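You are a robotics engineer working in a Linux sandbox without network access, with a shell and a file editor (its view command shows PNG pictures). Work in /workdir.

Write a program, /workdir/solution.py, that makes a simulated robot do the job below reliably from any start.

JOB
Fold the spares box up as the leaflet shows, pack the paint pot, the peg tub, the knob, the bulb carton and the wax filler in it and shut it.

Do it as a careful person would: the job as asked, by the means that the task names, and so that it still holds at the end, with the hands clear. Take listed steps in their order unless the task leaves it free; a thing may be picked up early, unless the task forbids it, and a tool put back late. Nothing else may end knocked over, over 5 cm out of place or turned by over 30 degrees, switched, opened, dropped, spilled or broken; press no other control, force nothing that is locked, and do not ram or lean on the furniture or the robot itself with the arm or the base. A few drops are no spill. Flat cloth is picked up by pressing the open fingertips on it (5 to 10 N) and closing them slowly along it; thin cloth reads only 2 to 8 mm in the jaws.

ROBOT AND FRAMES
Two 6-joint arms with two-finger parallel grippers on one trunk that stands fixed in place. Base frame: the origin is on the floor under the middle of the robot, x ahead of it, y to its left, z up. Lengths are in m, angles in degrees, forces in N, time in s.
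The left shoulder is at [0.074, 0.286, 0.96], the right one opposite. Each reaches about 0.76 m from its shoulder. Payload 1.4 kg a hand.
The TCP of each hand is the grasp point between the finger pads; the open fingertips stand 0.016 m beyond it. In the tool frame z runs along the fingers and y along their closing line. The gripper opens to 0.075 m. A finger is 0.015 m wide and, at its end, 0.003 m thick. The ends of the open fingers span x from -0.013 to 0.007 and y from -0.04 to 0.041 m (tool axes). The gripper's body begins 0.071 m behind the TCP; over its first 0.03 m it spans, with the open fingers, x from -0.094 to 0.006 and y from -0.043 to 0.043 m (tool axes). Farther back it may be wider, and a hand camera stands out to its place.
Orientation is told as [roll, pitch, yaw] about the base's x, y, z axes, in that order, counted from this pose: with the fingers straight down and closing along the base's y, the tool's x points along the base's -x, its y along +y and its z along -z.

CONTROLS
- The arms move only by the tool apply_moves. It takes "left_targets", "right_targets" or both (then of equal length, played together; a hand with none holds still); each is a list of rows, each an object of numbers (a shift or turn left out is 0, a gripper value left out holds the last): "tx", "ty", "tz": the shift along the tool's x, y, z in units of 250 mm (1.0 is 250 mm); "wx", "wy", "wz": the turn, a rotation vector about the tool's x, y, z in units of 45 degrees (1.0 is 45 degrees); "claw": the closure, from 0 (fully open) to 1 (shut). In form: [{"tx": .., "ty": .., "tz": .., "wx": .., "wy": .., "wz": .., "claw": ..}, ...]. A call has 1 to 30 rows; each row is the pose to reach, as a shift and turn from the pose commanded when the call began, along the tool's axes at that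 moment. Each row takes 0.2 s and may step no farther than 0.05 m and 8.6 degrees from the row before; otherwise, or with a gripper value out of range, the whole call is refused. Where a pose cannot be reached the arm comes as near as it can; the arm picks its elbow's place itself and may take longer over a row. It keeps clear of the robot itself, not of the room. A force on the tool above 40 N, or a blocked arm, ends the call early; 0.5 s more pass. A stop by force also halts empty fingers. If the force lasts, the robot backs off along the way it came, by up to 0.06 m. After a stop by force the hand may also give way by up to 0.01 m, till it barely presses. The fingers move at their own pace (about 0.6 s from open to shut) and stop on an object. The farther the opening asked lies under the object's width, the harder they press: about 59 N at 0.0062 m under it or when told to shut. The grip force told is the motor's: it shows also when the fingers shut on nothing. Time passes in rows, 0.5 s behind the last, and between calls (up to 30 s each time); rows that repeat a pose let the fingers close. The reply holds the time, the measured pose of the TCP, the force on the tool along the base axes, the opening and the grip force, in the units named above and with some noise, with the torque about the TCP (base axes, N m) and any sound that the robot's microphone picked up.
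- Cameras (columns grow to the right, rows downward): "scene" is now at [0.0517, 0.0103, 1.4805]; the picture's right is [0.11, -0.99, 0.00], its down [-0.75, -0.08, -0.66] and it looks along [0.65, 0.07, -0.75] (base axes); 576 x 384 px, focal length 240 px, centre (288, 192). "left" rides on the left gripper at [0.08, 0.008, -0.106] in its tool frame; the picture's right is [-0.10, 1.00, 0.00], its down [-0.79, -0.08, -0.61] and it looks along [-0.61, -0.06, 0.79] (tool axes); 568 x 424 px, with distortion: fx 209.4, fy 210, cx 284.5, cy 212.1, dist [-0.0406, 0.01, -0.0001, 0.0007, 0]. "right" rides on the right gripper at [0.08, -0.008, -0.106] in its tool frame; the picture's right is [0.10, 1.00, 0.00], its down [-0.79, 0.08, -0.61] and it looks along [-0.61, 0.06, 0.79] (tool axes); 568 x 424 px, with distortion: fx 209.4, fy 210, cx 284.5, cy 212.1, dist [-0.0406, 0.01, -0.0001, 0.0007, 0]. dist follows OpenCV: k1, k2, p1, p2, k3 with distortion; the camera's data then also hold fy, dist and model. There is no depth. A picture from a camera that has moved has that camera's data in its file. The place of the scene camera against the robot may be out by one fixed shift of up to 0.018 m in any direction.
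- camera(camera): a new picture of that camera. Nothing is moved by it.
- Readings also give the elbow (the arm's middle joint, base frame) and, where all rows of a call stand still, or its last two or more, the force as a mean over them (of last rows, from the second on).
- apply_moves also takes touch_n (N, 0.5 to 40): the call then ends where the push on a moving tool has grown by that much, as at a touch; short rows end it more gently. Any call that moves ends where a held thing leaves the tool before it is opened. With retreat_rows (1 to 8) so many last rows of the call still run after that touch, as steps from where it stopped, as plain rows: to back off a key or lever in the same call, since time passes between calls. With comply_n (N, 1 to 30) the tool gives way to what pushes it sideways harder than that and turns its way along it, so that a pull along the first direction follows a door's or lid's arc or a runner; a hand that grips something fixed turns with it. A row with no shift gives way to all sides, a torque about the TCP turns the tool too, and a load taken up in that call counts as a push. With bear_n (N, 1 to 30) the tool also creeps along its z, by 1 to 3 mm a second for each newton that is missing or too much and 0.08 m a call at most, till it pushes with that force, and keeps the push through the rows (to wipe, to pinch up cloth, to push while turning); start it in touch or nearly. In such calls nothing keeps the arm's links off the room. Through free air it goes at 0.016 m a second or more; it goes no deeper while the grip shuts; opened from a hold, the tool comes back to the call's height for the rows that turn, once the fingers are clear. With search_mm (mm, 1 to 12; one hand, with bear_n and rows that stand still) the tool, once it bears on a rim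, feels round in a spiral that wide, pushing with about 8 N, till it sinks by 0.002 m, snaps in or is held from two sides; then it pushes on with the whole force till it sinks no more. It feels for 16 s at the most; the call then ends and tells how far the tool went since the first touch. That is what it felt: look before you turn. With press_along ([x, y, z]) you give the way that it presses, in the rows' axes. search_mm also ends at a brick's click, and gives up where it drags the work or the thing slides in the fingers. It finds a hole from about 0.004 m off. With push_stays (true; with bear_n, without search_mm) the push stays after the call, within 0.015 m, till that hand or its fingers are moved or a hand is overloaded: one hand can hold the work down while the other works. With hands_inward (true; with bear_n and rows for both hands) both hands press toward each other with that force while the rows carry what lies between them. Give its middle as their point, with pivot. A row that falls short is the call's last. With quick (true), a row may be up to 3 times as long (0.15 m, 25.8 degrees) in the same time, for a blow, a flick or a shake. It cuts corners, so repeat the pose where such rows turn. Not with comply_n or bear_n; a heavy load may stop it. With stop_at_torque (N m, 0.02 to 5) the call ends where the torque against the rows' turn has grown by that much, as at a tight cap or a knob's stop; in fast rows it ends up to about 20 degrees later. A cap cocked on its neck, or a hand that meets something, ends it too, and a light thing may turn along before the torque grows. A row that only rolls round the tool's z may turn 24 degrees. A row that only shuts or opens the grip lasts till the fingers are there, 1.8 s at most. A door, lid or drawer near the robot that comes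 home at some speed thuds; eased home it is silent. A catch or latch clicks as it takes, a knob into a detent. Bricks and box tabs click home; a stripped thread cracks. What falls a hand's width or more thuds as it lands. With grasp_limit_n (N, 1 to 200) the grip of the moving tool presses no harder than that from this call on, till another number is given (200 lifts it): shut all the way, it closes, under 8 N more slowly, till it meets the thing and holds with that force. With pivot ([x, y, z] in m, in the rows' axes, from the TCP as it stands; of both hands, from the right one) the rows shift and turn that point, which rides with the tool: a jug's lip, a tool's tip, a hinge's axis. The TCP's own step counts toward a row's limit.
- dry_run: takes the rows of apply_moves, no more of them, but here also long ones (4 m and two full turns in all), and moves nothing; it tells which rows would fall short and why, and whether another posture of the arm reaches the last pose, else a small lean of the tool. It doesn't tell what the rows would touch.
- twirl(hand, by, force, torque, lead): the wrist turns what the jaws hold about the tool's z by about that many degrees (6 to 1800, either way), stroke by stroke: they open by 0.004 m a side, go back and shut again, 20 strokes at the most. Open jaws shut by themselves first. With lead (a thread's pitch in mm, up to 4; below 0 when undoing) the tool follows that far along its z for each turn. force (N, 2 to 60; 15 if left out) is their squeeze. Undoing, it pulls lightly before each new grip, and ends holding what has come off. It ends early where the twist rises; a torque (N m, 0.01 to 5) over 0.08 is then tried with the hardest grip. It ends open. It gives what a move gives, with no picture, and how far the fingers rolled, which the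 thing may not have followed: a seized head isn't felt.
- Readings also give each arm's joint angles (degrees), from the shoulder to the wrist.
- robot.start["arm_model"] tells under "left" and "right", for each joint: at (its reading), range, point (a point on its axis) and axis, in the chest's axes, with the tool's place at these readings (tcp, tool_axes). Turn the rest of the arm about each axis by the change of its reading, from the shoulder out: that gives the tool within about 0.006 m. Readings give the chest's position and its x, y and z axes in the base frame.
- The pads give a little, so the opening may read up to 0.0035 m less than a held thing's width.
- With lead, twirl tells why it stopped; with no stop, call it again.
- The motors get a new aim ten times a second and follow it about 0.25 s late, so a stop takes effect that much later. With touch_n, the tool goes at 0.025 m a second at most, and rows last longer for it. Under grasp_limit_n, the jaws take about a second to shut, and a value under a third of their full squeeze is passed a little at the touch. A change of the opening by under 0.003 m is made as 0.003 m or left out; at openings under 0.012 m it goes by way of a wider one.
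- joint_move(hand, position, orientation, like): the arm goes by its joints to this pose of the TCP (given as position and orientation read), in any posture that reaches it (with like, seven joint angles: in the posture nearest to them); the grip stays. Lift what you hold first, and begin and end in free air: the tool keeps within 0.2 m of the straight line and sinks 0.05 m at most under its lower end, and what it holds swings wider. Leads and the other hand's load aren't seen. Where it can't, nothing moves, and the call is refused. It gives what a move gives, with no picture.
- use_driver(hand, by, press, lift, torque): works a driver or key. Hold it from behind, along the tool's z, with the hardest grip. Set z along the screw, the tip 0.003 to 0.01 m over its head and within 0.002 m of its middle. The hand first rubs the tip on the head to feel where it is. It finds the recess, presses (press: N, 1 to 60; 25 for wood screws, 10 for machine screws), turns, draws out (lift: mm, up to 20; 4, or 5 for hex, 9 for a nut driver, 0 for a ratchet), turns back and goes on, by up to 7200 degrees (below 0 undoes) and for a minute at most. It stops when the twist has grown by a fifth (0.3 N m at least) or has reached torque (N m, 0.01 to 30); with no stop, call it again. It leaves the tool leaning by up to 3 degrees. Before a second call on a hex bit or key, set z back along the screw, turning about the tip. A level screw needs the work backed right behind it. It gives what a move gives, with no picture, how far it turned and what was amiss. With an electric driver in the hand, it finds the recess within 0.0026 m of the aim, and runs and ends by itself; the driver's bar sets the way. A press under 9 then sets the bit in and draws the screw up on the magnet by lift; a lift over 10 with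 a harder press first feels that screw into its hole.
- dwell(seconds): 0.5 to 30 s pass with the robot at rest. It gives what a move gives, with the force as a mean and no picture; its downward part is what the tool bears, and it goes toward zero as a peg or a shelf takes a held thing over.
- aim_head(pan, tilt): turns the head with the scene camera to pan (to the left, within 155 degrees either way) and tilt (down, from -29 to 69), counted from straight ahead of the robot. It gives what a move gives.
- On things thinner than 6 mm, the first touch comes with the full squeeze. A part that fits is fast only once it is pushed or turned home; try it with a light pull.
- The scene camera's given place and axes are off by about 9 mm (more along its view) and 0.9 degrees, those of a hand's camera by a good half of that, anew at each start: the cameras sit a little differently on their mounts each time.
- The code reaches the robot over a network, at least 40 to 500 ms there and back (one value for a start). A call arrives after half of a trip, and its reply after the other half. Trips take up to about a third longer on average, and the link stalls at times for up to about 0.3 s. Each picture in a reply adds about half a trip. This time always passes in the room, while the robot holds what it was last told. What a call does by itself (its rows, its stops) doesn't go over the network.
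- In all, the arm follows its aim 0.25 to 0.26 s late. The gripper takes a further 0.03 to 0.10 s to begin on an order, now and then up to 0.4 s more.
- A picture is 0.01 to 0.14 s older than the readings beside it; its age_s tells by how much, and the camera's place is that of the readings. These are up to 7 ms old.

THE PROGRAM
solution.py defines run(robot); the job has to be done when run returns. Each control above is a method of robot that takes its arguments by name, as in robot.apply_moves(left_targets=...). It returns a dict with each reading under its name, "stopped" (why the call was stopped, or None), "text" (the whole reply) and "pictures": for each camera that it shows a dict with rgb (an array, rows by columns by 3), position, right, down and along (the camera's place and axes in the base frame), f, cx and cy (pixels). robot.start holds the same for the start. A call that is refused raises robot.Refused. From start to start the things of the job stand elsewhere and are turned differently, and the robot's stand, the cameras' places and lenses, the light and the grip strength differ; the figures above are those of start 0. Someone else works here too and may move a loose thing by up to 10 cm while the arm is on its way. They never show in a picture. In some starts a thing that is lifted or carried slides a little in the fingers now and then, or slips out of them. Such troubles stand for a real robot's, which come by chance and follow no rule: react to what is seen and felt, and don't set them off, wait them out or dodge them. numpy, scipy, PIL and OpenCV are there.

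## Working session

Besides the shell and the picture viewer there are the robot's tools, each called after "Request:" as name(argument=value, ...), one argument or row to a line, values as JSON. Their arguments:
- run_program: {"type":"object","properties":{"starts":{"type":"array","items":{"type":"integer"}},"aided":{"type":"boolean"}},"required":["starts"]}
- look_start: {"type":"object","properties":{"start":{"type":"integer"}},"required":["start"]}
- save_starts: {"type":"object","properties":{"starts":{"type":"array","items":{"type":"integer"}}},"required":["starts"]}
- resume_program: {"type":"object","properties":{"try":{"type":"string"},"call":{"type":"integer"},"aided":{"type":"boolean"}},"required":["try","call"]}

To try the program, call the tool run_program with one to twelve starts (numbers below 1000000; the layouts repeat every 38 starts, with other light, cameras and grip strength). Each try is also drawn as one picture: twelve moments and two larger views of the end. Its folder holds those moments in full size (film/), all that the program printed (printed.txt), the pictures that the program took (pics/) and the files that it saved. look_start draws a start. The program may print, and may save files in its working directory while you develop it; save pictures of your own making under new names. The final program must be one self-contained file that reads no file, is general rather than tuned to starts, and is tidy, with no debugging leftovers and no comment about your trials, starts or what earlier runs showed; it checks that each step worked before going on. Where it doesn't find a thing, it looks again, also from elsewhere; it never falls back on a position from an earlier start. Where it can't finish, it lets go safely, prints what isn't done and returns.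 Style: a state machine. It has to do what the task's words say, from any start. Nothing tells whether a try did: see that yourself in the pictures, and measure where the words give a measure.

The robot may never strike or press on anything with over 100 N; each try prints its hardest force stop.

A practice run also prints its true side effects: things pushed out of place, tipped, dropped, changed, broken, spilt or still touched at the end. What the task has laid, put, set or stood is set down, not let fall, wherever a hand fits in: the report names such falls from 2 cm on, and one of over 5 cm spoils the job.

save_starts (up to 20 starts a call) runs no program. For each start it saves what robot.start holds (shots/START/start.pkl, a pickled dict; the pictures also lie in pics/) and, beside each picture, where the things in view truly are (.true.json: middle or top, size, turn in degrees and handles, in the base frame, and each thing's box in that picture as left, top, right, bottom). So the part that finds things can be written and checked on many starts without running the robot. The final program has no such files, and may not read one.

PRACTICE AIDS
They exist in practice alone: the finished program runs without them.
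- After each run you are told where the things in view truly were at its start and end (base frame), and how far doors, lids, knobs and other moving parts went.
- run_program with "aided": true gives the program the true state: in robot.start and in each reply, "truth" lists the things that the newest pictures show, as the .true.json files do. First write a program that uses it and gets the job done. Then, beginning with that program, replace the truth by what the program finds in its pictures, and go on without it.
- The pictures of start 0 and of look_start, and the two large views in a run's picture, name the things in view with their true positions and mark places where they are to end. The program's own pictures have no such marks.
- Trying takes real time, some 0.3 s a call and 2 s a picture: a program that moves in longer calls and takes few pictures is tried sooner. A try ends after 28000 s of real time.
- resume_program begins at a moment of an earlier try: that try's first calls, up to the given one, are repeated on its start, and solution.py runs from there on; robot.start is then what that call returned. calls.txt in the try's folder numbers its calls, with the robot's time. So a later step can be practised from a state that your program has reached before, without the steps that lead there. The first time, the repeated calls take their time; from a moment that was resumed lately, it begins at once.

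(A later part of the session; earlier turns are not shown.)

Request:
run_program(
  starts=[76,77,80,82,84,85,86,87,89,106,109,110],
  aided=true,
)

```text
start 76: the program ran to its end; ended at 1778 s after 871 calls; force stops 0; side effects: none; picture: runs/097_start76/film.png
truly, at the start (base frame, m): spares box middle [0.429, 0.099, 0.741], turned -107.0 degrees; paint pot middle [0.576, -0.233, 0.77], turned -67.0 degrees; spares box inside top [0.431, 0.098, 0.743], turned -107.0 degrees; peg tub middle [0.589, -0.319, 0.765], turned -67.0 degrees; knob middle [0.496, -0.268, 0.766], turned -67.0 degrees; bulb carton middle [0.501, -0.355, 0.768], turned -59.0 degrees; wax filler middle [0.409, -0.327, 0.762], turned -72.0 degrees; spares box right front ear middle [0.294, 0.004, 0.741], turned to -0.0 degrees (shut 90.0, open 0.0); spares box wall top middle [0.308, 0.136, 0.741], turned to -0.0 degrees (shut 90.0, open 0.0); spares box inner wall middle [0.283, 0.144, 0.741], turned to 0.0 degrees (shut 90.0, open 0.0); spares box front wall middle [0.334, 0.128, 0.741], turned to -0.0 degrees (shut 90.0, open 0.0); spares box right side middle [0.392, -0.026, 0.741], turned to 0.0 degrees (shut 90.0, open 0.0); spares box right back ear middle [0.487, -0.054, 0.741], turned to 0.0 degrees (shut 90.0, open 0.0); spares box left front ear middle [0.369, 0.253, 0.741], turned to -0.0 degrees (shut 90.0, open 0.0); spares box back wall middle [0.525, 0.07, 0.741], turned to -0.0 degrees (shut 90.0, open 0.0); spares box left side middle [0.467, 0.223, 0.741], turned to 0.0 degrees (shut 90.0, open 0.0)
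truly, at the end (base frame, m): spares board middle [0.508, -0.308, 0.746], turned -67.0 degrees
truly, parts that move: spares box right front ear turns from 90 (shut) to 0 (open) degrees: -0 at the start, -1.3 to 138.7 on the way, 89.6 at the end; spares box wall top turns from 90 (shut) to 0 (open) degrees: -0 at the start, -0 to 98.3 on the way, 79.2 at the end; spares box inner wall turns from 90 (shut) to 0 (open) degrees: 0 at the start, 0 to 111.5 on the way, 99.8 at the end; spares box front wall turns from 90 (shut) to 0 (open) degrees: -0 at the start, -0 to 90.9 on the way, 89.5 at the end; spares box right side turns from 90 (shut) to 0 (open) degrees: 0 at the start, -0.1 to 135.3 on the way, 89.6 at the end; spares box right back ear turns from 90 (shut) to 0 (open) degrees: 0 at the start, -4.7 to 138.8 on the way, 90 at the end; spares box left front ear turns from 90 (shut) to 0 (open) degrees: -0 at the start, -1.5 to 138.2 on the way, 89.6 at the end; spares box back wall turns from 90 (shut) to 0 (open) degrees: -0 at the start, -0.6 to 90.6 on the way, 87.3 at the end

start 77: the program ran to its end; ended at 3064 s after 1662 calls; force stops 0; side effects: none; picture: runs/097_start77/film.png
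truly, at the start (base frame, m): spares box middle [0.437, 0.2, 0.741], turned -83.0 degrees; paint pot middle [0.531, -0.011, 0.77], turned -34.0 degrees; spares box inside top [0.439, 0.2, 0.743], turned -83.0 degrees; peg tub middle [0.588, -0.076, 0.765], turned -34.0 degrees; knob middle [0.482, -0.083, 0.766], turned -34.0 degrees; bulb carton middle [0.533, -0.154, 0.768], turned -26.0 degrees; wax filler middle [0.441, -0.18, 0.762], turned -39.0 degrees; spares box front wall middle [0.338, 0.187, 0.741], turned to -0.0 degrees (shut 90.0, open 0.0); spares box wall top middle [0.311, 0.184, 0.741], turned to -0.0 degrees (shut 90.0, open 0.0); spares box inner wall middle [0.285, 0.181, 0.741], turned to 0.0 degrees (shut 90.0, open 0.0); spares box right front ear middle [0.352, 0.058, 0.741], turned to -0.0 degrees (shut 90.0, open 0.0); spares box right side middle [0.454, 0.071, 0.741], turned to 0.0 degrees (shut 90.0, open 0.0); spares box left front ear middle [0.319, 0.316, 0.741], turned to -0.0 degrees (shut 90.0, open 0.0); spares board middle [0.514, -0.111, 0.746], turned -34.0 degrees; spares box left side middle [0.421, 0.329, 0.741], turned to 0.0 degrees (shut 90.0, open 0.0); spares box back wall middle [0.537, 0.213, 0.741], turned to -0.0 degrees (shut 90.0, open 0.0)
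truly, at the end (base frame, m): spares box middle [0.468, 0.169, 0.741], turned -80.0 degrees; paint pot middle [0.538, -0.015, 0.77], turned -36.0 degrees; spares box inside top [0.47, 0.17, 0.743], turned -80.0 degrees; peg tub middle [0.593, -0.082, 0.765], turned -36.0 degrees; knob middle [0.487, -0.086, 0.766], turned -36.0 degrees; bulb carton middle [0.536, -0.158, 0.768], turned -28.0 degrees; wax filler middle [0.443, -0.181, 0.762], turned -41.0 degrees; spares box left front ear middle [0.378, 0.237, 0.77], turned to 81.6 degrees (shut 90.0, open 0.0); spares box left side middle [0.449, 0.278, 0.765], turned to 79.8 degrees (shut 90.0, open 0.0); spares box inner wall middle [0.385, 0.154, 0.794], turned to 76.8 degrees (shut 90.0, open 0.0); spares box wall top middle [0.364, 0.151, 0.782], turned to 30.3 degrees (shut 90.0, open 0.0); spares box left back ear middle [0.53, 0.267, 0.769], turned to 80.1 degrees (shut 90.0, open 0.0); spares box front wall middle [0.379, 0.153, 0.76], turned to 51.9 degrees (shut 90.0, open 0.0)
truly, parts that move: spares box front wall turns from 90 (shut) to 0 (open) degrees: -0 at the start, -0 to 91.2 on the way, 51.9 at the end; spares box wall top turns from 90 (shut) to 0 (open) degrees: -0 at the start, -0 to 98.6 on the way, 30.3 at the end; spares box inner wall turns from 90 (shut) to 0 (open) degrees: 0 at the start, 0 to 132.4 on the way, 76.8 at the end; spares box right front ear turns from 90 (shut) to 0 (open) degrees: -0 at the start, -1.5 to 139.4 on the way, 82.1 at the end; spares box right side turns from 90 (shut) to 0 (open) degrees: 0 at the start, -0.1 to 135.4 on the way, 79.9 at the end; spares box left front ear turns from 90 (shut) to 0 (open) degrees: -0 at the start, -1 to 138.5 on the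 way, 81.6 at the end; spares box left side turns from 90 (shut) to 0 (open) degrees: 0 at the start, -0.1 to 135 on the way, 79.8 at the end; spares box back wall turns from 90 (shut) to 0 (open) degrees: -0 at the start, -0.4 to 18 on the way, 3.3 at the end

start 80: the program ran to its end; ended at 2391 s after 1149 calls; force stops 0; side effects: none; picture: runs/097_start80/film.png
truly, at the start (base frame, m): spares box middle [0.382, 0.057, 0.741], turned -77.0 degrees; paint pot middle [0.702, -0.299, 0.77], turned -142.0 degrees; spares box inside top [0.384, 0.057, 0.743], turned -77.0 degrees; peg tub middle [0.622, -0.332, 0.765], turned -142.0 degrees; knob middle [0.649, -0.23, 0.766], turned -142.0 degrees; bulb carton middle [0.566, -0.256, 0.768], turned -134.0 degrees; wax filler middle [0.571, -0.16, 0.762], turned -147.0 degrees; spares box wall top middle [0.258, 0.029, 0.741], turned to -0.0 degrees (shut 90.0, open 0.0); spares box front wall middle [0.285, 0.035, 0.741], turned to -0.0 degrees (shut 90.0, open 0.0); spares box inner wall middle [0.233, 0.023, 0.741], turned to 0.0 degrees (shut 90.0, open 0.0); spares box left front ear middle [0.254, 0.161, 0.741], turned to -0.0 degrees (shut 90.0, open 0.0); spares box right front ear middle [0.311, -0.093, 0.741], turned to -0.0 degrees (shut 90.0, open 0.0); spares box left side middle [0.354, 0.184, 0.741], turned to 0.0 degrees (shut 90.0, open 0.0); spares box right side middle [0.411, -0.07, 0.741], turned to 0.0 degrees (shut 90.0, open 0.0); spares box back wall middle [0.48, 0.079, 0.741], turned to -0.0 degrees (shut 90.0, open 0.0); spares box left back ear middle [0.451, 0.205, 0.741], turned to 0.0 degrees (shut 90.0, open 0.0)
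truly, at the end (base frame, m): spares box inside top [0.481, 0.032, 0.743], turned -110.0 degrees
truly, parts that move: spares box wall top turns from 90 (shut) to 0 (open) degrees: -0 at the start, -0 to 98.6 on the way, 80.3 at the end; spares box front wall turns from 90 (shut) to 0 (open) degrees: -0 at the start, -0 to 91 on the way, 89.5 at the end; spares box inner wall turns from 90 (shut) to 0 (open) degrees: 0 at the start, 0 to 109.7 on the way, 98.7 at the end; spares box left front ear turns from 90 (shut) to 0 (open) degrees: -0 at the start, -1.6 to 139.1 on the way, 89.6 at the end; spares box right front ear turns from 90 (shut) to 0 (open) degrees: -0 at the start, -1.6 to 138 on the way, 89.6 at the end; spares box left side turns from 90 (shut) to 0 (open) degrees: 0 at the start, 0 to 135.5 on the way, 89.5 at the end; spares box right side turns from 90 (shut) to 0 (open) degrees: 0 at the start, 0 to 135.5 on the way, 89.5 at the end; spares box back wall turns from 90 (shut) to 0 (open) degrees: -0 at the start, -0 to 90.5 on the way, 90 at the end

start 82: the program ran to its end; ended at 2201 s after 954 calls; force stops 0; side effects: none; picture: runs/097_start82/film.png
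truly, at the start (base frame, m): spares box middle [0.36, 0.024, 0.741], turned -104.0 degrees; paint pot middle [0.669, -0.222, 0.77], turned -80.0 degrees; spares box inside top [0.362, 0.024, 0.743], turned -104.0 degrees; peg tub middle [0.662, -0.309, 0.765], turned -80.0 degrees; knob middle [0.583, -0.238, 0.766], turned -80.0 degrees; bulb carton middle [0.568, -0.324, 0.768], turned -72.0 degrees; wax filler middle [0.485, -0.276, 0.762], turned -85.0 degrees; spares box front wall middle [0.263, 0.049, 0.741], turned to -0.0 degrees (shut 90.0, open 0.0); spares box wall top middle [0.237, 0.056, 0.741], turned to -0.0 degrees (shut 90.0, open 0.0); spares box inner wall middle [0.211, 0.063, 0.741], turned to -0.0 degrees (shut 90.0, open 0.0); spares box right front ear middle [0.229, -0.076, 0.741], turned to -0.0 degrees (shut 90.0, open 0.0); spares box right side middle [0.328, -0.102, 0.741], turned to 0.0 degrees (shut 90.0, open 0.0); spares box right back ear middle [0.424, -0.126, 0.741], turned to 0.0 degrees (shut 90.0, open 0.0); spares box left front ear middle [0.293, 0.176, 0.741], turned to -0.0 degrees (shut 90.0, open 0.0); spares box back wall middle [0.457, 0.0, 0.741], turned to -0.0 degrees (shut 90.0, open 0.0); spares box left side middle [0.392, 0.151, 0.741], turned to 0.0 degrees (shut 90.0, open 0.0)
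truly, at the end (base frame, m): spares box middle [0.276, -0.017, 0.741], turned -92.0 degrees; paint pot middle [0.669, -0.222, 0.77], turned -80.0 degrees; spares box inside top [0.278, -0.017, 0.743], turned -92.0 degrees; peg tub middle [0.662, -0.309, 0.765], turned -80.0 degrees; knob middle [0.583, -0.238, 0.766], turned -80.0 degrees; bulb carton middle [0.568, -0.324, 0.768], turned -72.0 degrees; wax filler middle [0.485, -0.276, 0.762], turned -85.0 degrees; spares box right side middle [0.271, -0.124, 0.765], turned to 88.9 degrees (shut 90.0, open 0.0)
truly, parts that move: spares box front wall turns from 90 (shut) to 0 (open) degrees: -0 at the start, -0 to 90.7 on the way, 89.5 at the end; spares box wall top turns from 90 (shut) to 0 (open) degrees: -0 at the start, -0.1 to 96.8 on the way, 79.2 at the end; spares box inner wall turns from 90 (shut) to 0 (open) degrees: -0 at the start, -0 to 107.5 on the way, 99.8 at the end; spares box right front ear turns from 90 (shut) to 0 (open) degrees: -0 at the start, -0.9 to 138.8 on the way, 89.6 at the end; spares box right side turns from 90 (shut) to 0 (open) degrees: 0 at the start, 0 to 134.9 on the way, 88.9 at the end; spares box right back ear turns from 90 (shut) to 0 (open) degrees: 0 at the start, -1.5 to 138.1 on the way, 80.4 at the end; spares box left front ear turns from 90 (shut) to 0 (open) degrees: -0 at the start, -1 to 138.6 on the way, 89.6 at the end; spares box back wall turns from 90 (shut) to 0 (open) degrees: -0 at the start, -0.1 to 61.6 on the way, 13 at the end

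start 84: the program ran to its end; ended at 1970 s after 885 calls; force stops 0; side effects: none; picture: runs/097_start84/film.png
truly, at the start (base frame, m): spares box middle [0.439, 0.185, 0.741], turned -101.0 degrees; paint pot middle [0.6, -0.056, 0.77], turned -53.0 degrees; spares box inside top [0.441, 0.185, 0.743], turned -101.0 degrees; peg tub middle [0.632, -0.137, 0.765], turned -53.0 degrees; knob middle [0.53, -0.108, 0.766], turned -53.0 degrees; bulb carton middle [0.555, -0.192, 0.768], turned -45.0 degrees; wax filler middle [0.459, -0.186, 0.762], turned -58.0 degrees; spares box right front ear middle [0.314, 0.077, 0.741], turned to -0.0 degrees (shut 90.0, open 0.0); spares box wall top middle [0.315, 0.21, 0.741], turned to -0.0 degrees (shut 90.0, open 0.0); spares box front wall middle [0.341, 0.205, 0.741], turned to -0.0 degrees (shut 90.0, open 0.0); spares box inner wall middle [0.289, 0.215, 0.741], turned to 0.0 degrees (shut 90.0, open 0.0); spares box right side middle [0.414, 0.058, 0.741], turned to 0.0 degrees (shut 90.0, open 0.0); spares box right back ear middle [0.512, 0.039, 0.741], turned to 0.0 degrees (shut 90.0, open 0.0); spares box left front ear middle [0.364, 0.333, 0.741], turned to -0.0 degrees (shut 90.0, open 0.0); spares box back wall middle [0.538, 0.166, 0.741], turned to -0.0 degrees (shut 90.0, open 0.0); spares box left side middle [0.464, 0.313, 0.741], turned to 0.0 degrees (shut 90.0, open 0.0)
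truly, at the end (base frame, m): spares box middle [0.373, 0.254, 0.741], turned -103.0 degrees; paint pot middle [0.599, -0.057, 0.77], turned -53.0 degrees; spares box inside top [0.374, 0.254, 0.743], turned -103.0 degrees; peg tub middle [0.632, -0.137, 0.765], turned -53.0 degrees; knob middle [0.529, -0.109, 0.766], turned -53.0 degrees; bulb carton middle [0.554, -0.193, 0.768], turned -45.0 degrees; wax filler middle [0.459, -0.186, 0.762], turned -58.0 degrees; spares box wall top middle [0.301, 0.27, 0.789], turned to 80.3 degrees (shut 90.0, open 0.0); spares box left side middle [0.396, 0.358, 0.765], turned to 89.1 degrees (shut 90.0, open 0.0); spares box front wall middle [0.298, 0.271, 0.765], turned to 89.5 degrees (shut 90.0, open 0.0); spares box inner wall middle [0.305, 0.269, 0.767], turned to 98.7 degrees (shut 90.0, open 0.0); spares box left back ear middle [0.464, 0.316, 0.765], turned to 85.0 degrees (shut 90.0, open 0.0); spares box left lid wing middle [0.548, 0.32, 0.835], turned to 87.0 degrees (shut 90.0, open 0.0); spares box right side middle [0.349, 0.15, 0.765], turned to 89.1 degrees (shut 90.0, open 0.0); spares box back wall middle [0.465, 0.233, 0.757], turned to 41.0 degrees (shut 90.0, open 0.0); spares box lid middle [0.535, 0.218, 0.819], turned to -0.2 degrees (shut 90.0, open 0.0)
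truly, parts that move: spares box right front ear turns from 90 (shut) to 0 (open) degrees: -0 at the start, -0.7 to 138.7 on the way, 89.6 at the end; spares box wall top turns from 90 (shut) to 0 (open) degrees: -0 at the start, -0 to 98.6 on the way, 80.3 at the end; spares box front wall turns from 90 (shut) to 0 (open) degrees: -0 at the start, -0 to 90.9 on the way, 89.5 at the end; spares box inner wall turns from 90 (shut) to 0 (open) degrees: 0 at the start, 0 to 111.5 on the way, 98.7 at the end; spares box right side turns from 90 (shut) to 0 (open) degrees: 0 at the start, 0 to 134.7 on the way, 89.1 at the end; spares box right back ear turns from 90 (shut) to 0 (open) degrees: 0 at the start, -0.5 to 138 on the way, 85 at the end; spares box left front ear turns from 90 (shut) to 0 (open) degrees: -0 at the start, -1.2 to 137.8 on the way, 89.6 at the end; spares box back wall turns from 90 (shut) to 0 (open) degrees: -0 at the start, -3.5 to 60.3 on the way, 41 at the end

start 85: the program ran to its end; ended at 2004 s after 1056 calls; force stops 0; side effects: none; picture: runs/097_start85/film.png
truly, at the start (base frame, m): spares box middle [0.334, 0.22, 0.741], turned -62.0 degrees; paint pot middle [0.488, -0.136, 0.77], turned 99.0 degrees; spares box inside top [0.336, 0.221, 0.743], turned -62.0 degrees; peg tub middle [0.496, -0.049, 0.765], turned 99.0 degrees; knob middle [0.574, -0.122, 0.766], turned 99.0 degrees; bulb carton middle [0.59, -0.036, 0.768], turned 107.0 degrees; wax filler middle [0.672, -0.086, 0.762], turned 94.0 degrees; spares box right front ear middle [0.303, 0.057, 0.741], turned to -0.0 degrees (shut 90.0, open 0.0); spares box right side middle [0.394, 0.105, 0.741], turned to 0.0 degrees (shut 90.0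, open 0.0); spares box front wall middle [0.245, 0.174, 0.741], turned to -0.0 degrees (shut 90.0, open 0.0); spares box wall top middle [0.221, 0.161, 0.741], turned to -0.0 degrees (shut 90.0, open 0.0); spares box inner wall middle [0.198, 0.149, 0.741], turned to -0.0 degrees (shut 90.0, open 0.0); spares box right back ear middle [0.483, 0.151, 0.741], turned to 0.0 degrees (shut 90.0, open 0.0); spares box back wall middle [0.423, 0.266, 0.741], turned to -0.0 degrees (shut 90.0, open 0.0); spares box left front ear middle [0.183, 0.288, 0.741], turned to -0.0 degrees (shut 90.0, open 0.0); spares box left side middle [0.274, 0.335, 0.741], turned to 0.0 degrees (shut 90.0, open 0.0)
truly, at the end (base frame, m): spares box left lid wing middle [0.441, 0.228, 0.77], turned to 87.7 degrees (shut 90.0, open 0.0); spares box left side middle [0.435, 0.229, 0.765], turned to 89.6 degrees (shut 90.0, open 0.0)
truly, parts that move: spares box right front ear turns from 90 (shut) to 0 (open) degrees: -0 at the start, -1.8 to 138.8 on the way, 89.6 at the end; spares box right side turns from 90 (shut) to 0 (open) degrees: 0 at the start, -0.1 to 135.7 on the way, 89.6 at the end; spares box front wall turns from 90 (shut) to 0 (open) degrees: -0 at the start, -0 to 91 on the way, 89.5 at the end; spares box wall top turns from 90 (shut) to 0 (open) degrees: -0 at the start, -0 to 98.6 on the way, 80.4 at the end; spares box inner wall turns from 90 (shut) to 0 (open) degrees: -0 at the start, -0 to 108.5 on the way, 98.6 at the end; spares box right back ear turns from 90 (shut) to 0 (open) degrees: 0 at the start, -2.1 to 138.1 on the way, 90 at the end; spares box back wall turns from 90 (shut) to 0 (open) degrees: -0 at the start, -0.2 to 90.5 on the way, 87.3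 at the end; spares box left front ear turns from 90 (shut) to 0 (open) degrees: -0 at the start, -1.4 to 138.9 on the way, 89.6 at the end

start 86: the program ran to its end; ended at 1814 s after 926 calls; force stops 0; side effects: none; picture: runs/097_start86/film.png
truly, at the start (base frame, m): spares box middle [0.37, 0.186, 0.741], turned -70.0 degrees; paint pot middle [0.625, -0.079, 0.77], turned -94.0 degrees; spares box inside top [0.372, 0.187, 0.743], turned -70.0 degrees; peg tub middle [0.597, -0.161, 0.765], turned -94.0 degrees; knob middle [0.538, -0.073, 0.766], turned -94.0 degrees; bulb carton middle [0.503, -0.153, 0.768], turned -86.0 degrees; wax filler middle [0.434, -0.087, 0.762], turned -99.0 degrees; spares box front wall middle [0.276, 0.153, 0.741], turned to -0.0 degrees (shut 90.0, open 0.0); spares box wall top middle [0.25, 0.144, 0.741], turned to -0.0 degrees (shut 90.0, open 0.0); spares box right front ear middle [0.318, 0.029, 0.741], turned to -0.0 degrees (shut 90.0, open 0.0); spares box inner wall middle [0.226, 0.135, 0.741], turned to -0.0 degrees (shut 90.0, open 0.0); spares box right side middle [0.414, 0.064, 0.741], turned to 0.0 degrees (shut 90.0, open 0.0); spares box left front ear middle [0.23, 0.274, 0.741], turned to -0.0 degrees (shut 90.0, open 0.0); spares box back wall middle [0.465, 0.22, 0.741], turned to -0.0 degrees (shut 90.0, open 0.0); spares box right back ear middle [0.508, 0.098, 0.741], turned to 0.0 degrees (shut 90.0, open 0.0); spares box left side middle [0.326, 0.309, 0.741], turned to 0.0 degrees (shut 90.0, open 0.0)
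truly, at the end (base frame, m): spares box left side middle [0.444, 0.216, 0.765], turned to 89.6 degrees (shut 90.0, open 0.0); spares box left lid wing middle [0.45, 0.215, 0.769], turned to 87.7 degrees (shut 90.0, open 0.0)
truly, parts that move: spares box front wall turns from 90 (shut) to 0 (open) degrees: -0 at the start, -0 to 90.9 on the way, 89.5 at the end; spares box wall top turns from 90 (shut) to 0 (open) degrees: -0 at the start, -0 to 98.5 on the way, 79.8 at the end; spares box right front ear turns from 90 (shut) to 0 (open) degrees: -0 at the start, -2.2 to 138.8 on the way, 89.6 at the end; spares box inner wall turns from 90 (shut) to 0 (open) degrees: -0 at the start, -0 to 110 on the way, 99.2 at the end; spares box right side turns from 90 (shut) to 0 (open) degrees: 0 at the start, -0.1 to 136 on the way, 89.6 at the end; spares box left front ear turns from 90 (shut) to 0 (open) degrees: -0 at the start, -1.2 to 138.5 on the way, 89.6 at the end; spares box back wall turns from 90 (shut) to 0 (open) degrees: -0 at the start, -0.2 to 90.5 on the way, 87.3 at the end; spares box right back ear turns from 90 (shut) to 0 (open) degrees: 0 at the start, -2.3 to 138.1 on the way, 90 at the end

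start 87: the program ran to its end; ended at 1888 s after 972 calls; force stops 0; side effects: none; picture: runs/097_start87/film.png
truly, at the start (base frame, m): spares box middle [0.274, 0.184, 0.741], turned -89.0 degrees; paint pot middle [0.499, -0.09, 0.77], turned -36.0 degrees; spares box inside top [0.276, 0.184, 0.743], turned -89.0 degrees; peg tub middle [0.554, -0.156, 0.765], turned -36.0 degrees; knob middle [0.448, -0.16, 0.766], turned -36.0 degrees; bulb carton middle [0.497, -0.232, 0.768], turned -28.0 degrees; wax filler middle [0.404, -0.256, 0.762], turned -41.0 degrees; spares box right side middle [0.276, 0.054, 0.741], turned to 0.0 degrees (shut 90.0, open 0.0); spares box right back ear middle [0.375, 0.055, 0.741], turned to 0.0 degrees (shut 90.0, open 0.0); spares box back wall middle [0.374, 0.185, 0.741], turned to -0.0 degrees (shut 90.0, open 0.0); spares board middle [0.479, -0.189, 0.746], turned -36.0 degrees; spares box right front ear middle [0.173, 0.053, 0.741], turned to -0.0 degrees (shut 90.0, open 0.0); spares box right lid wing middle [0.474, 0.067, 0.741], turned to 0.0 degrees (shut 90.0, open 0.0); spares box front wall middle [0.174, 0.183, 0.741], turned to -0.0 degrees (shut 90.0, open 0.0); spares box lid middle [0.469, 0.187, 0.741], turned to -0.0 degrees (shut 90.0, open 0.0); spares box left side middle [0.272, 0.314, 0.741], turned to 0.0 degrees (shut 90.0, open 0.0)
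truly, at the end (base frame, m): spares box left lid wing middle [0.369, 0.179, 0.768], turned to 87.7 degrees (shut 90.0, open 0.0); spares box left side middle [0.363, 0.179, 0.765], turned to 89.6 degrees (shut 90.0, open 0.0)
truly, parts that move: spares box right side turns from 90 (shut) to 0 (open) degrees: 0 at the start, -0.1 to 135.1 on the way, 89.6 at the end; spares box right back ear turns from 90 (shut) to 0 (open) degrees: 0 at the start, -4.1 to 137.9 on the way, 85.6 at the end; spares box back wall turns from 90 (shut) to 0 (open) degrees: -0 at the start, -1 to 90.5 on the way, 87.5 at the end; spares box right front ear turns from 90 (shut) to 0 (open) degrees: -0 at the start, -1.1 to 138.8 on the way, 89.6 at the end; spares box right lid wing turns from 90 (shut) to 0 (open) degrees: 0 at the start, 0 to 146.9 on the way, 87.7 at the end; spares box front wall turns from 90 (shut) to 0 (open) degrees: -0 at the start, -0 to 91 on the way, 89.4 at the end; spares box lid turns from 90 (shut) to 0 (open) degrees: -0 at the start, -1.9 to 94.3 on the way, 94.3 at the end; spares box left side turns from 90 (shut) to 0 (open) degrees: 0 at the start, -0.1 to 135.7 on the way, 89.6 at the end

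start 89: the program ran to its end; ended at 2233 s after 1079 calls; force stops 0; side effects: none; picture: runs/097_start89/film.png
truly, at the start (base frame, m): spares box middle [0.348, 0.065, 0.741], turned -98.0 degrees; paint pot middle [0.548, -0.182, 0.77], turned -36.0 degrees; spares box inside top [0.35, 0.065, 0.743], turned -98.0 degrees; peg tub middle [0.602, -0.25, 0.765], turned -36.0 degrees; knob middle [0.496, -0.252, 0.766], turned -36.0 degrees; bulb carton middle [0.544, -0.325, 0.768], turned -28.0 degrees; wax filler middle [0.451, -0.347, 0.762], turned -41.0 degrees; spares box front wall middle [0.249, 0.079, 0.741], turned to -0.0 degrees (shut 90.0, open 0.0); spares box wall top middle [0.222, 0.083, 0.741], turned to -0.0 degrees (shut 90.0, open 0.0); spares box inner wall middle [0.196, 0.087, 0.741], turned to -0.0 degrees (shut 90.0, open 0.0); spares box right front ear middle [0.229, -0.049, 0.741], turned to -0.0 degrees (shut 90.0, open 0.0); spares box right side middle [0.33, -0.064, 0.741], turned to 0.0 degrees (shut 90.0, open 0.0); spares box back wall middle [0.447, 0.051, 0.741], turned to -0.0 degrees (shut 90.0, open 0.0); spares box left front ear middle [0.265, 0.208, 0.741], turned to -0.0 degrees (shut 90.0, open 0.0); spares box left side middle [0.366, 0.194, 0.741], turned to 0.0 degrees (shut 90.0, open 0.0); spares box right back ear middle [0.429, -0.077, 0.741], turned to 0.0 degrees (shut 90.0, open 0.0)
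truly, at the end (base frame, m): spares box inside top [0.495, 0.027, 0.743], turned -113.0 degrees; box leaflet middle [0.635, 0.444, 0.873], turned -88.0 degrees
truly, parts that move: spares box front wall turns from 90 (shut) to 0 (open) degrees: -0 at the start, -0 to 90.9 on the way, 89.5 at the end; spares box wall top turns from 90 (shut) to 0 (open) degrees: -0 at the start, -0 to 98.6 on the way, 80.5 at the end; spares box inner wall turns from 90 (shut) to 0 (open) degrees: -0 at the start, -0 to 108.9 on the way, 98.5 at the end; spares box right front ear turns from 90 (shut) to 0 (open) degrees: -0 at the start, -1.2 to 137.8 on the way, 89.6 at the end; spares box right side turns from 90 (shut) to 0 (open) degrees: 0 at the start, -0.1 to 135.1 on the way, 89.7 at the end; spares box back wall turns from 90 (shut) to 0 (open) degrees: -0 at the start, -0.6 to 90.5 on the way, 87.8 at the end; spares box left front ear turns from 90 (shut) to 0 (open) degrees: -0 at the start, -1.6 to 138 on the way, 89.6 at the end; spares box left side turns from 90 (shut) to 0 (open) degrees: 0 at the start, -0.1 to 135.5 on the way, 89.6 at the end

start 106: the program ran to its end; ended at 2159 s after 963 calls; force stops 0; side effects: none; picture: runs/097_start106/film.png
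truly, at the start (base frame, m): spares box middle [0.341, 0.218, 0.741], turned -82.0 degrees; paint pot middle [0.474, -0.064, 0.77], turned 106.0 degrees; spares box inside top [0.343, 0.218, 0.743], turned -82.0 degrees; peg tub middle [0.472, 0.023, 0.765], turned 106.0 degrees; knob middle [0.558, -0.04, 0.766], turned 106.0 degrees; bulb carton middle [0.564, 0.048, 0.768], turned 114.0 degrees; wax filler middle [0.651, 0.008, 0.762], turned 101.0 degrees; spares box front wall middle [0.241, 0.204, 0.741], turned to -0.0 degrees (shut 90.0, open 0.0); spares box back wall middle [0.44, 0.231, 0.741], turned to -0.0 degrees (shut 90.0, open 0.0); spares box wall top middle [0.215, 0.2, 0.741], turned to -0.0 degrees (shut 90.0, open 0.0); spares box right side middle [0.359, 0.089, 0.741], turned to 0.0 degrees (shut 90.0, open 0.0); spares box left side middle [0.323, 0.347, 0.741], turned to 0.0 degrees (shut 90.0, open 0.0); spares box right front ear middle [0.257, 0.075, 0.741], turned to -0.0 degrees (shut 90.0, open 0.0); spares box inner wall middle [0.189, 0.197, 0.741], turned to 0.0 degrees (shut 90.0, open 0.0); spares box right back ear middle [0.457, 0.103, 0.741], turned to 0.0 degrees (shut 90.0, open 0.0); spares box left back ear middle [0.422, 0.36, 0.741], turned to 0.0 degrees (shut 90.0, open 0.0)
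truly, at the end (base frame, m): spares box middle [0.358, 0.206, 0.742], turned -60.0 degrees; paint pot middle [0.474, -0.064, 0.77], turned 106.0 degrees; spares box inside top [0.359, 0.206, 0.743], turned -60.0 degrees; peg tub middle [0.472, 0.023, 0.765], turned 106.0 degrees; knob middle [0.558, -0.04, 0.766], turned 106.0 degrees; bulb carton middle [0.564, 0.048, 0.768], turned 114.0 degrees; wax filler middle [0.651, 0.008, 0.762], turned 101.0 degrees; box leaflet middle [0.222, 0.633, 0.873], turned -57.0 degrees; spares box left side middle [0.294, 0.315, 0.754], turned to 33.2 degrees (shut 90.0, open 0.0); spares box left back ear middle [0.38, 0.365, 0.754], turned to -0.9 degrees (shut 90.0, open 0.0); spares box left front ear middle [0.206, 0.263, 0.754], turned to -1.1 degrees (shut 90.0, open 0.0); spares box left lid wing middle [0.469, 0.409, 0.742], turned to 0.0 degrees (shut 90.0, open 0.0); spares box back wall middle [0.444, 0.256, 0.742], turned to -0.0 degrees (shut 90.0, open 0.0); spares box front wall middle [0.271, 0.155, 0.742], turned to 0.3 degrees (shut 90.0, open 0.0); spares box wall top middle [0.248, 0.142, 0.742], turned to -0.3 degrees (shut 90.0, open 0.0); spares box lid middle [0.526, 0.304, 0.741], turned to 0.0 degrees (shut 90.0, open 0.0)
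truly, parts that move: spares box front wall turns from 90 (shut) to 0 (open) degrees: -0 at the start, -0 to 1.6 on the way, 0.3 at the end; spares box back wall turns from 90 (shut) to 0 (open) degrees: -0 at the start, -0.2 to 3 on the way, -0 at the end; spares box wall top turns from 90 (shut) to 0 (open) degrees: -0 at the start, -1.1 to -0 on the way, -0.3 at the end; spares box right side turns from 90 (shut) to 0 (open) degrees: 0 at the start, -0.1 to 10.9 on the way, 2.4 at the end; spares box left side turns from 90 (shut) to 0 (open) degrees: 0 at the start, -0.1 to 65.3 on the way, 33.2 at the end; spares box right front ear turns from 90 (shut) to 0 (open) degrees: -0 at the start, -0 to 0.3 on the way, 0.3 at the end; spares box inner wall turns from 90 (shut) to 0 (open) degrees: 0 at the start, -1.1 to 0 on the way, -0.3 at the end; spares box right back ear turns from 90 (shut) to 0 (open) degrees: 0 at the start, 0 to 0.1 on the way, 0 at the end

start 109: the program ran to its end; ended at 2340 s after 978 calls; force stops 0; side effects: none; picture: runs/097_start109/film.png
truly, at the start (base frame, m): spares box middle [0.365, 0.234, 0.741], turned -66.0 degrees; paint pot middle [0.462, -0.062, 0.77], turned 73.0 degrees; spares box inside top [0.367, 0.235, 0.743], turned -66.0 degrees; peg tub middle [0.507, 0.013, 0.765], turned 73.0 degrees; knob middle [0.545, -0.086, 0.766], turned 73.0 degrees; bulb carton middle [0.598, -0.016, 0.768], turned 81.0 degrees; wax filler middle [0.65, -0.097, 0.762], turned 68.0 degrees; spares box right side middle [0.419, 0.116, 0.741], turned to 0.0 degrees (shut 90.0, open 0.0); spares box front wall middle [0.274, 0.193, 0.741], turned to -0.0 degrees (shut 90.0, open 0.0); spares box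 right front ear middle [0.326, 0.073, 0.741], turned to -0.0 degrees (shut 90.0, open 0.0); spares box wall top middle [0.25, 0.181, 0.741], turned to -0.0 degrees (shut 90.0, open 0.0); spares box inner wall middle [0.226, 0.17, 0.741], turned to 0.0 degrees (shut 90.0, open 0.0); spares box back wall middle [0.457, 0.276, 0.741], turned to -0.0 degrees (shut 90.0, open 0.0); spares box right back ear middle [0.51, 0.157, 0.741], turned to 0.0 degrees (shut 90.0, open 0.0); spares box left side middle [0.312, 0.353, 0.741], turned to 0.0 degrees (shut 90.0, open 0.0); spares box left front ear middle [0.218, 0.31, 0.741], turned to -0.0 degrees (shut 90.0, open 0.0)
truly, at the end (base frame, m): box leaflet middle [0.227, 0.658, 0.873], turned -41.0 degrees; spares box left side middle [0.439, 0.29, 0.765], turned to 89.6 degrees (shut 90.0, open 0.0); spares box left lid wing middle [0.444, 0.287, 0.767], turned to 87.8 degrees (shut 90.0, open 0.0); spares box wall top middle [0.406, 0.164, 0.789], turned to 79.3 degrees (shut 90.0, open 0.0); spares box inner wall middle [0.41, 0.166, 0.767], turned to 99.7 degrees (shut 90.0, open 0.0); spares box front wall middle [0.403, 0.163, 0.765], turned to 89.5 degrees (shut 90.0, open 0.0); spares box lid flap middle [0.414, 0.167, 0.763], turned to 86.7 degrees (shut 90.0, open 0.0); spares box lid middle [0.481, 0.191, 0.785], turned to 93.3 degrees (shut 90.0, open 0.0)
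truly, parts that move: spares box right side turns from 90 (shut) to 0 (open) degrees: 0 at the start, -0.1 to 134.5 on the way, 89.5 at the end; spares box front wall turns from 90 (shut) to 0 (open) degrees: -0 at the start, -0 to 91.1 on the way, 89.5 at the end; spares box right front ear turns from 90 (shut) to 0 (open) degrees: -0 at the start, -1.7 to 138.6 on the way, 89.6 at the end; spares box wall top turns from 90 (shut) to 0 (open) degrees: -0 at the start, -0 to 98.6 on the way, 79.3 at the end; spares box inner wall turns from 90 (shut) to 0 (open) degrees: 0 at the start, 0 to 109.8 on the way, 99.7 at the end; spares box back wall turns from 90 (shut) to 0 (open) degrees: -0 at the start, -2.2 to 90.5 on the way, 89.2 at the end; spares box right back ear turns from 90 (shut) to 0 (open) degrees: 0 at the start, -0.2 to 138.7 on the way, 85.8 at the end; spares box left side turns from 90 (shut) to 0 (open) degrees: 0 at the start, 0 to 135.6 on the way, 89.6 at the end

start 110: the program ran to its end; ended at 1651 s after 861 calls; force stops 0; side effects: none; picture: runs/097_start110/film.png
truly, at the start (base frame, m): spares box middle [0.412, 0.201, 0.741], turned -85.0 degrees; paint pot middle [0.559, -0.062, 0.77], turned -51.0 degrees; spares box inside top [0.414, 0.201, 0.743], turned -85.0 degrees; peg tub middle [0.595, -0.141, 0.765], turned -51.0 degrees; knob middle [0.491, -0.116, 0.766], turned -51.0 degrees; bulb carton middle [0.519, -0.199, 0.768], turned -43.0 degrees; wax filler middle [0.424, -0.197, 0.762], turned -56.0 degrees; spares box front wall middle [0.313, 0.191, 0.741], turned to -0.0 degrees (shut 90.0, open 0.0); spares box wall top middle [0.286, 0.189, 0.741], turned to -0.0 degrees (shut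 90.0, open 0.0); spares box inner wall middle [0.26, 0.186, 0.741], turned to -0.0 degrees (shut 90.0, open 0.0); spares box right front ear middle [0.323, 0.062, 0.741], turned to -0.0 degrees (shut 90.0, open 0.0); spares box right side middle [0.425, 0.071, 0.741], turned to 0.0 degrees (shut 90.0, open 0.0); spares box left front ear middle [0.298, 0.321, 0.741], turned to -0.0 degrees (shut 90.0, open 0.0); spares box back wall middle [0.512, 0.21, 0.741], turned to -0.0 degrees (shut 90.0, open 0.0); spares box left side middle [0.4, 0.33, 0.741], turned to 0.0 degrees (shut 90.0, open 0.0); spares box right back ear middle [0.524, 0.081, 0.741], turned to 0.0 degrees (shut 90.0, open 0.0)
truly, at the end (base frame, m): spares box left side middle [0.447, 0.211, 0.765], turned to 89.6 degrees (shut 90.0, open 0.0); spares box left lid wing middle [0.451, 0.209, 0.767], turned to 87.8 degrees (shut 90.0, open 0.0)
truly, parts that move: spares box front wall turns from 90 (shut) to 0 (open) degrees: -0 at the start, -0 to 90.8 on the way, 89.5 at the end; spares box wall top turns from 90 (shut) to 0 (open) degrees: -0 at the start, -0 to 98.3 on the way, 80.3 at the end; spares box inner wall turns from 90 (shut) to 0 (open) degrees: -0 at the start, -0 to 109.8 on the way, 98.7 at the end; spares box right front ear turns from 90 (shut) to 0 (open) degrees: -0 at the start, -1.7 to 137.8 on the way, 89.6 at the end; spares box right side turns from 90 (shut) to 0 (open) degrees: 0 at the start, 0 to 135.6 on the way, 89.6 at the end; spares box left front ear turns from 90 (shut) to 0 (open) degrees: -0 at the start, -1.6 to 138.1 on the way, 89.6 at the end; spares box back wall turns from 90 (shut) to 0 (open) degrees: -0 at the start, -0 to 90.5 on the way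, 89.8 at the end; spares box left side turns from 90 (shut) to 0 (open) degrees: 0 at the start, 0 to 135.5 on the way, 89.6 at the end
```

```bash
cd /workdir; dev/sm 097 | cut -c1-900; cat tmp/p1.out | cut -c1-150 | head -50
```

```text
76: LS RS RS LFE RFE RBE LBE FW IW RW TK LW LW+ RW+ BW P [jaws missed knob] P P P P P LID Done: the box is folded, packed and shut. END #871 t=1777 cpu=93
77: RS LS LS LS LBE LFE RFE RBE FW IW [jaws read 36 mm where they should hold card] IW [a move was stopped: stopped in row 1 (right hand): held t] IW [tabs did not click home] IW [tabs did not click home] IW [tabs did not click home] IW [tabs did not click home] IW [tabs did not click home] IW [tabs did not click home] IW [tabs did not click home] IW give_up Not done: inner wall, lid flap, left lid wing, right lid wing, back wall, packing, shutting END #1662 t=3064 cpu=443
80: RS LS LS LBE LFE RFE RBE FW IW [a move was stopped: stopped in row 1 (right hand): held t] IW TK LW RW LW+ RW+ BW P P P P P P LID Done: the box is folded, packed and shut. END #1149 t=2391 cpu=188
82: LS RS [a move was stopped: stopped in row 15 (left hand): held t] RS RS LFE RFE RBE LBE FW IW TK LW RW RW+ [left arm was stopped: out of reach] RW+ RW+ LW+ LW+ LW+ LW+ RW+ LW+ RW+ RW+ LW+ LW+ LW+ LW+ RW+ RW+ RW+ LW+ give_up Not done: left lid wing further, right lid wing further, back wall, packing, shutting END #954 t=2201 cpu=125
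84: LS RS RS LFE RFE LBE RBE FW IW LW TK RW RW+ LW+ BW P P P P P P P P P P P P P P P P P P P give_up Not done: packing, shutting END #885 t=1970 cpu=115
85: LS RS RS LFE LBE RFE RBE FW IW LW TK RW RW+ BW P P P P P P P P P P LID Done: the box is folded, packed and shut. END #1056 t=2004 cpu=155
86: LS RS RS LFE LBE RFE RBE FW IW TK LW RW LW+ RW+ BW P P P P P LID Done: the box is folded, packed and shut. END #926 t=1813 cpu=115
87: LS RS RS LFE RFE LBE RBE FW IW TK LW RW RW+ LW+ BW P P P P P P LID Done: the box is folded, packed and shut. END #972 t=1888 cpu=146
89: LS RS RS LFE LBE RFE RBE FW IW RW TK LW RW+ LW+ BW P P P P P LID PR Done: the box is folded, packed and shut. END #1079 t=2233 cpu=171
106: RS [left hand has slipped off card] RS [left hand has slipped off card] RS [left hand has slipped off card] RS [left hand has slipped off card] RS [left hand has slipped off card] RS [left hand has slipped off card] RS [left hand has slipped off card] RS [left hand has slipped off card] RS [left hand has slipped off card] RS give_up Not done: left side, right side, left front ear, left back ear, right front ear, right back ear, front wall, i END #963 t=2159 cpu=539
109: RS LS LS RFE LFE LBE RBE FW IW TK LW RW RW+ BW P P P P P P LID Done: the box is folded, packed and shut. END #978 t=2339 cpu=170
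110: LS RS RS LFE LBE RFE RBE FW IW LW TK RW LW+ RW+ BW P P [a move was stopped: stopped in row 6 (left hand): held th] P P P P LID Done: the box is folded, packed and shut. END #861 t=1651 cpu=87
fine: 0 1 2 4 5 6 8 9 10 12 13 14 15 16 17 18 19 21 22 23 24 25 28 29 31 32 34 35 36 37
3: RW 11, 
7: TK 11, 
11: LID 8, 
20: RS 11, RBE 12, RW 10, BW 11, 
26: LID 10, 
27: LID 11, 
30: RS 7, LS 6, LS 4, RBE 3, TK 4, LW 1, RW 1, BW 4, 
33: RW 1, 
```

```bash
cd /workdir && grep -n -A22 "== inner wall" runs/097_start77/log.txt | cut -c1-200 | head -34; echo; grep -A8 "== inner wall" runs/097_start80/log.txt | cut -c1-200 | head -24; echo; sed -n '/== lid flap/,$p' runs/097_start82/log.txt | cut -c1-170 | head -50
```

```text
76:== inner wall #893 t=1713 (0.409 0.127 20.1) -1 20 0
77-Setback: the jaws read 36 mm where they should hold the card.
78-== recover #931 t=1771
79- inspect #943 (0.405 0.153 21.8) err -2 2 -0.2  LFE=82(+16) LS=80 WT=20(+50) IW=77(-49) FW=52(-6) 
80-  choose room 23 (0.401 0.089 48) -1 0 0
81- look #946 (0.405 0.153 21.8) err -5 1 0.1  LFE=82(+18) WT=20(+46) IW=77(-44) FW=52(-6) RFE=82(+9) 
82- inspect #959 (0.402 0.092 48.5) err -2 1 -0.3  LFE=82(-34) IW=76(-16) RFE=82(-9) 
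83:== inner wall #959 t=1834 (0.400 0.093 48.2) -1 0 0
84- look #962 (0.402 0.092 48.3) err -1 -1 0.0  LFE=82(-33) WT=20(+16) IW=76(-13) RFE=82(-9) 
85-  #982 apply_moves stopped in row 1 (right hand): the held thing left the tool; the commanded pose is now the measured one 
86-Setback: a move was stopped: stopped in row 1 (right hand): the held thing left the tool; the commanded pose is now the measured one.
87-== recover #982 t=1868
88- inspect #996 (0.403 0.097 51.0) err -2 1 -0.1  LFE=82(-28) WT=30(-14) IW=77(+15) RFE=82(-15) RS=80 
89-  choose room 23 (0.401 0.089 48) -1 0 -15
90- look #999 (0.403 0.098 51.1) err 0 -1 -0.0  LFE=82(-26) WT=30(-16) IW=77(+15) RFE=82(-15) 
91- inspect #1012 (0.402 0.093 49.7) err -2 -0 -0.1  LFE=82(-28) IW=77(+20) RFE=82(-18) 
92:== inner wall #1012 t=1938 (0.400 0.092 49.6) -1 0 -15
93- look #1015 (0.402 0.093 49.6) err 2 -1 -0.1  LFE=82(-28) WT=30(-19) IW=77(+21) 
94-  #1044 apply_moves stopped in row 2 (right hand): the held thing left the tool; the commanded pose is now the measured one 
95-Setback: the tabs did not click home.
96-== recover #1082 t=2039
97- inspect #1094 (0.374 0.105 51.2) err -1 2 -0.3  LFE=82(-25) WT=30(+26) IW=77(-25) RFE=82(-26) 
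98:== inner wall #1094 t=2064 (0.373 0.106 50.9) -1 10 0
99- look #1097 (0.374 0.104 51.1) err -1 -1 0.1  LFE=82(-24) WT=30(+21) IW=77(-21) RFE=82(-27) 
100-  #1122 apply_moves stopped in row 3 (right hand): the held thing left the tool; the commanded pose is now the measured one 
101-Setback: the tabs did not click home.
102-== recover #1167 t=2179
103- inspect #1179 (0.346 0.103 52.7) err -2 1 -0.0  LFE=82(-25) RFE=82(-25) 
104-  choose room 23 (0.401 0.089 48) -1 0 15
105- look #1182 (0.346 0.103 52.6) err -0 -2 0.3  LFE=82(-27) WT=30(+23) IW=77(-20) 
106- inspect #1195 (0.403 0.089 48.7) err -1 2 -0.2  LFE=82(-27) WT=30(+10) IW=77(-9) RFE=82(-24) 
107:== inner wall #1195 t=2243 (0.402 0.091 48.4) -1 0 15
108- look #1198 (0.403 0.089 48.6) err 1 -1 0.2  LFE=82(-25) IW=77(-11) RFE=82(-20) 
109-  #1223 apply_moves stopped in row 2 (right hand): the held thing left the tool; the commanded pose is now the measured one 

== inner wall #315 t=708 (0.417 0.090 8.0) -1 10 0
  #349 apply_moves stopped in row 2 (right hand): the held thing left the tool; the commanded pose is now the measured one 
  #355 apply_moves stopped in row 1 (right hand): the held thing left the tool; the commanded pose is now the measured one 
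Setback: a move was stopped: stopped in row 1 (right hand): the held thing left the tool; the commanded pose is now the measured one.
== recover #355 t=766
 inspect #366 (0.419 0.098 6.4) err -2 2 0.2  LS=80 LFE=82(-24) FW=52 WT=58 IW=32 RS=80 
  choose room 28 (0.494 0.050 16) -1 0 0
 look #369 (0.419 0.098 6.2) err -2 2 -0.1  LFE=82(-26) 
 inspect #382 (0.496 0.051 16.3) err 0 3 0.1  LFE=82(-26) WT=58(-6) IW=31(+12) 
== inner wall #382 t=831 (0.497 0.054 16.5) -1 0 0
 look #385 (0.496 0.051 16.4) err -0 2 -0.3  LFE=82(-26) IW=31(+12) 
  #414 apply_moves stopped in row 1 (right hand): the held thing left the tool; the commanded pose is now the measured one 
  #428 apply_moves  heard: click, click
 inspect #439 (0.497 0.076 17.4) err -4 1 0.1  LS=89 FW=90 WT=80 IW=99 RFE=90 RS=89 
  choose lid flap room 28 (0.363 0.050 64) 30 1 ('front', 0)
 look #442 (0.497 0.077 17.7) err -3 0 -0.3  LFE=90 
 inspect #455 (0.370 0.048 64.2) err -3 -0 0.4   
== lid flap #455 t=961 (0.367 0.048 64.6) 30 1 ('front', 0)

== lid flap #481 t=1066 (0.330 0.114 71.7) 30 1 ('front', 0)
 look #485 (0.333 0.112 71.4) err -3 1 0.3   
 look #489 (0.333 0.112 71.5) err -4 0 0.2   
 inspect #511 (0.333 0.110 71.3) err -3 3 0.1  BW=10 TK=68 
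  choose left lid wing room 28 (0.382 -0.083 48) 30 0 ('front', 0)
 inspect #527 (0.382 -0.082 48.4) err -2 1 0.5   
== left lid wing #527 t=1169 (0.379 -0.081 48.9) 30 0 ('front', 0)
  #540 apply_moves stopped in row 4 (left hand): the held thing left the tool; the commanded pose is now the measured one 
 inspect #558 (0.382 -0.085 48.5) err -4 1 0.5  BW=15 LW=53 
  choose right lid wing room 28 (0.363 0.031 -40) 30 0 ('front', 0)
 inspect #574 (0.368 0.031 -39.4) err -2 1 0.1   
== right lid wing #574 t=1274 (0.366 0.032 -39.4) 30 0 ('front', 0)
 look #582 (0.367 0.032 -39.3) err -4 -0 0.3   
 inspect #604 (0.366 0.037 -39.4) err -3 0 -0.0  RW=53 
== right lid wing further #604 t=1340 (0.363 0.038 -39.4) 1 38
 look #608 (0.366 0.037 -39.5) err -3 1 0.4   
  #617 apply_moves  left hand out of reach, approached as far as the arm can: row 3 (row 3: the arm would meet the other arm; short by 0.016 m and 0.0 degrees)
Setback: the left arm was stopped: out of reach.
== recover #617 t=1377
 inspect #629 (0.365 0.039 -39.0) err -3 1 0.1  RW=73 
== right lid wing further #629 t=1407 (0.362 0.040 -38.9) 1 30
 look #633 (0.365 0.039 -38.8) err -2 3 -0.2   
 inspect #647 (0.368 0.040 -38.5) err -4 1 0.3   
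== right lid wing further #647 t=1453 (0.364 0.041 -38.2) 1 30
 look #651 (0.368 0.040 -38.5) err -1 4 0.2   
 inspect #665 (0.369 0.044 -37.6) err -3 1 -0.1  RW=73(+10) 
  choose left lid wing room 28 (0.289 0.031 0) 1 30
 look #668 (0.369 0.044 -37.7) err -3 1 0.3  RW=73(+9) 
 inspect #681 (0.294 0.033 -1.4) err -1 1 0.3   
== left lid wing further #681 t=1536 (0.293 0.033 -1.1) 1 38
 inspect #698 (0.291 0.034 -1.8) err -0 2 0.3  LW=72 
== left lid wing further #698 t=1578 (0.291 0.035 -1.5) 1 30
 inspect #715 (0.293 0.035 -1.8) err -1 2 0.4   
== left lid wing further #715 t=1618 (0.292 0.036 -1.4) 1 38
 inspect #732 (0.293 0.035 -2.3) err -1 1 0.5   
== left lid wing further #732 t=1657 (0.292 0.036 -1.8) 1 30
 inspect #749 (0.294 0.036 -1.8) err -1 2 0.2   
== right lid wing further #749 t=1697 (0.293 0.038 -1.6) 1 38
 inspect #766 (0.297 0.040 -1.5) err -2 2 0.3   
== left lid wing further #766 t=1740 (0.295 0.042 -1.2) 1 38
 inspect #783 (0.298 0.041 -1.7) err -2 1 0.5   
== right lid wing further #783 t=1780 (0.296 0.042 -1.2) 1 30
 inspect #800 (0.300 0.043 -1.0) err -4 2 0.5   
== right lid wing further #800 t=1824 (0.296 0.045 -0.5) 1 20
  #801 apply_moves  left hand out of reach, approached as far as the arm can: row 23 (row 23: the arm can't take that pose from this posture; short by 0.01 m and 0.0 degr
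 look #803 (0.300 0.043 -1.2) err -3 2 0.8   
 inspect #817 (0.299 0.048 -0.7) err -2 1 0.5   
  choose left lid wing room 28 (0.270 -0.045 0) -1 30
 inspect #833 (0.270 -0.041 -0.6) err -0 1 0.0   
== left lid wing further #833 t=1907 (0.270 -0.040 -0.6) -1 38
```

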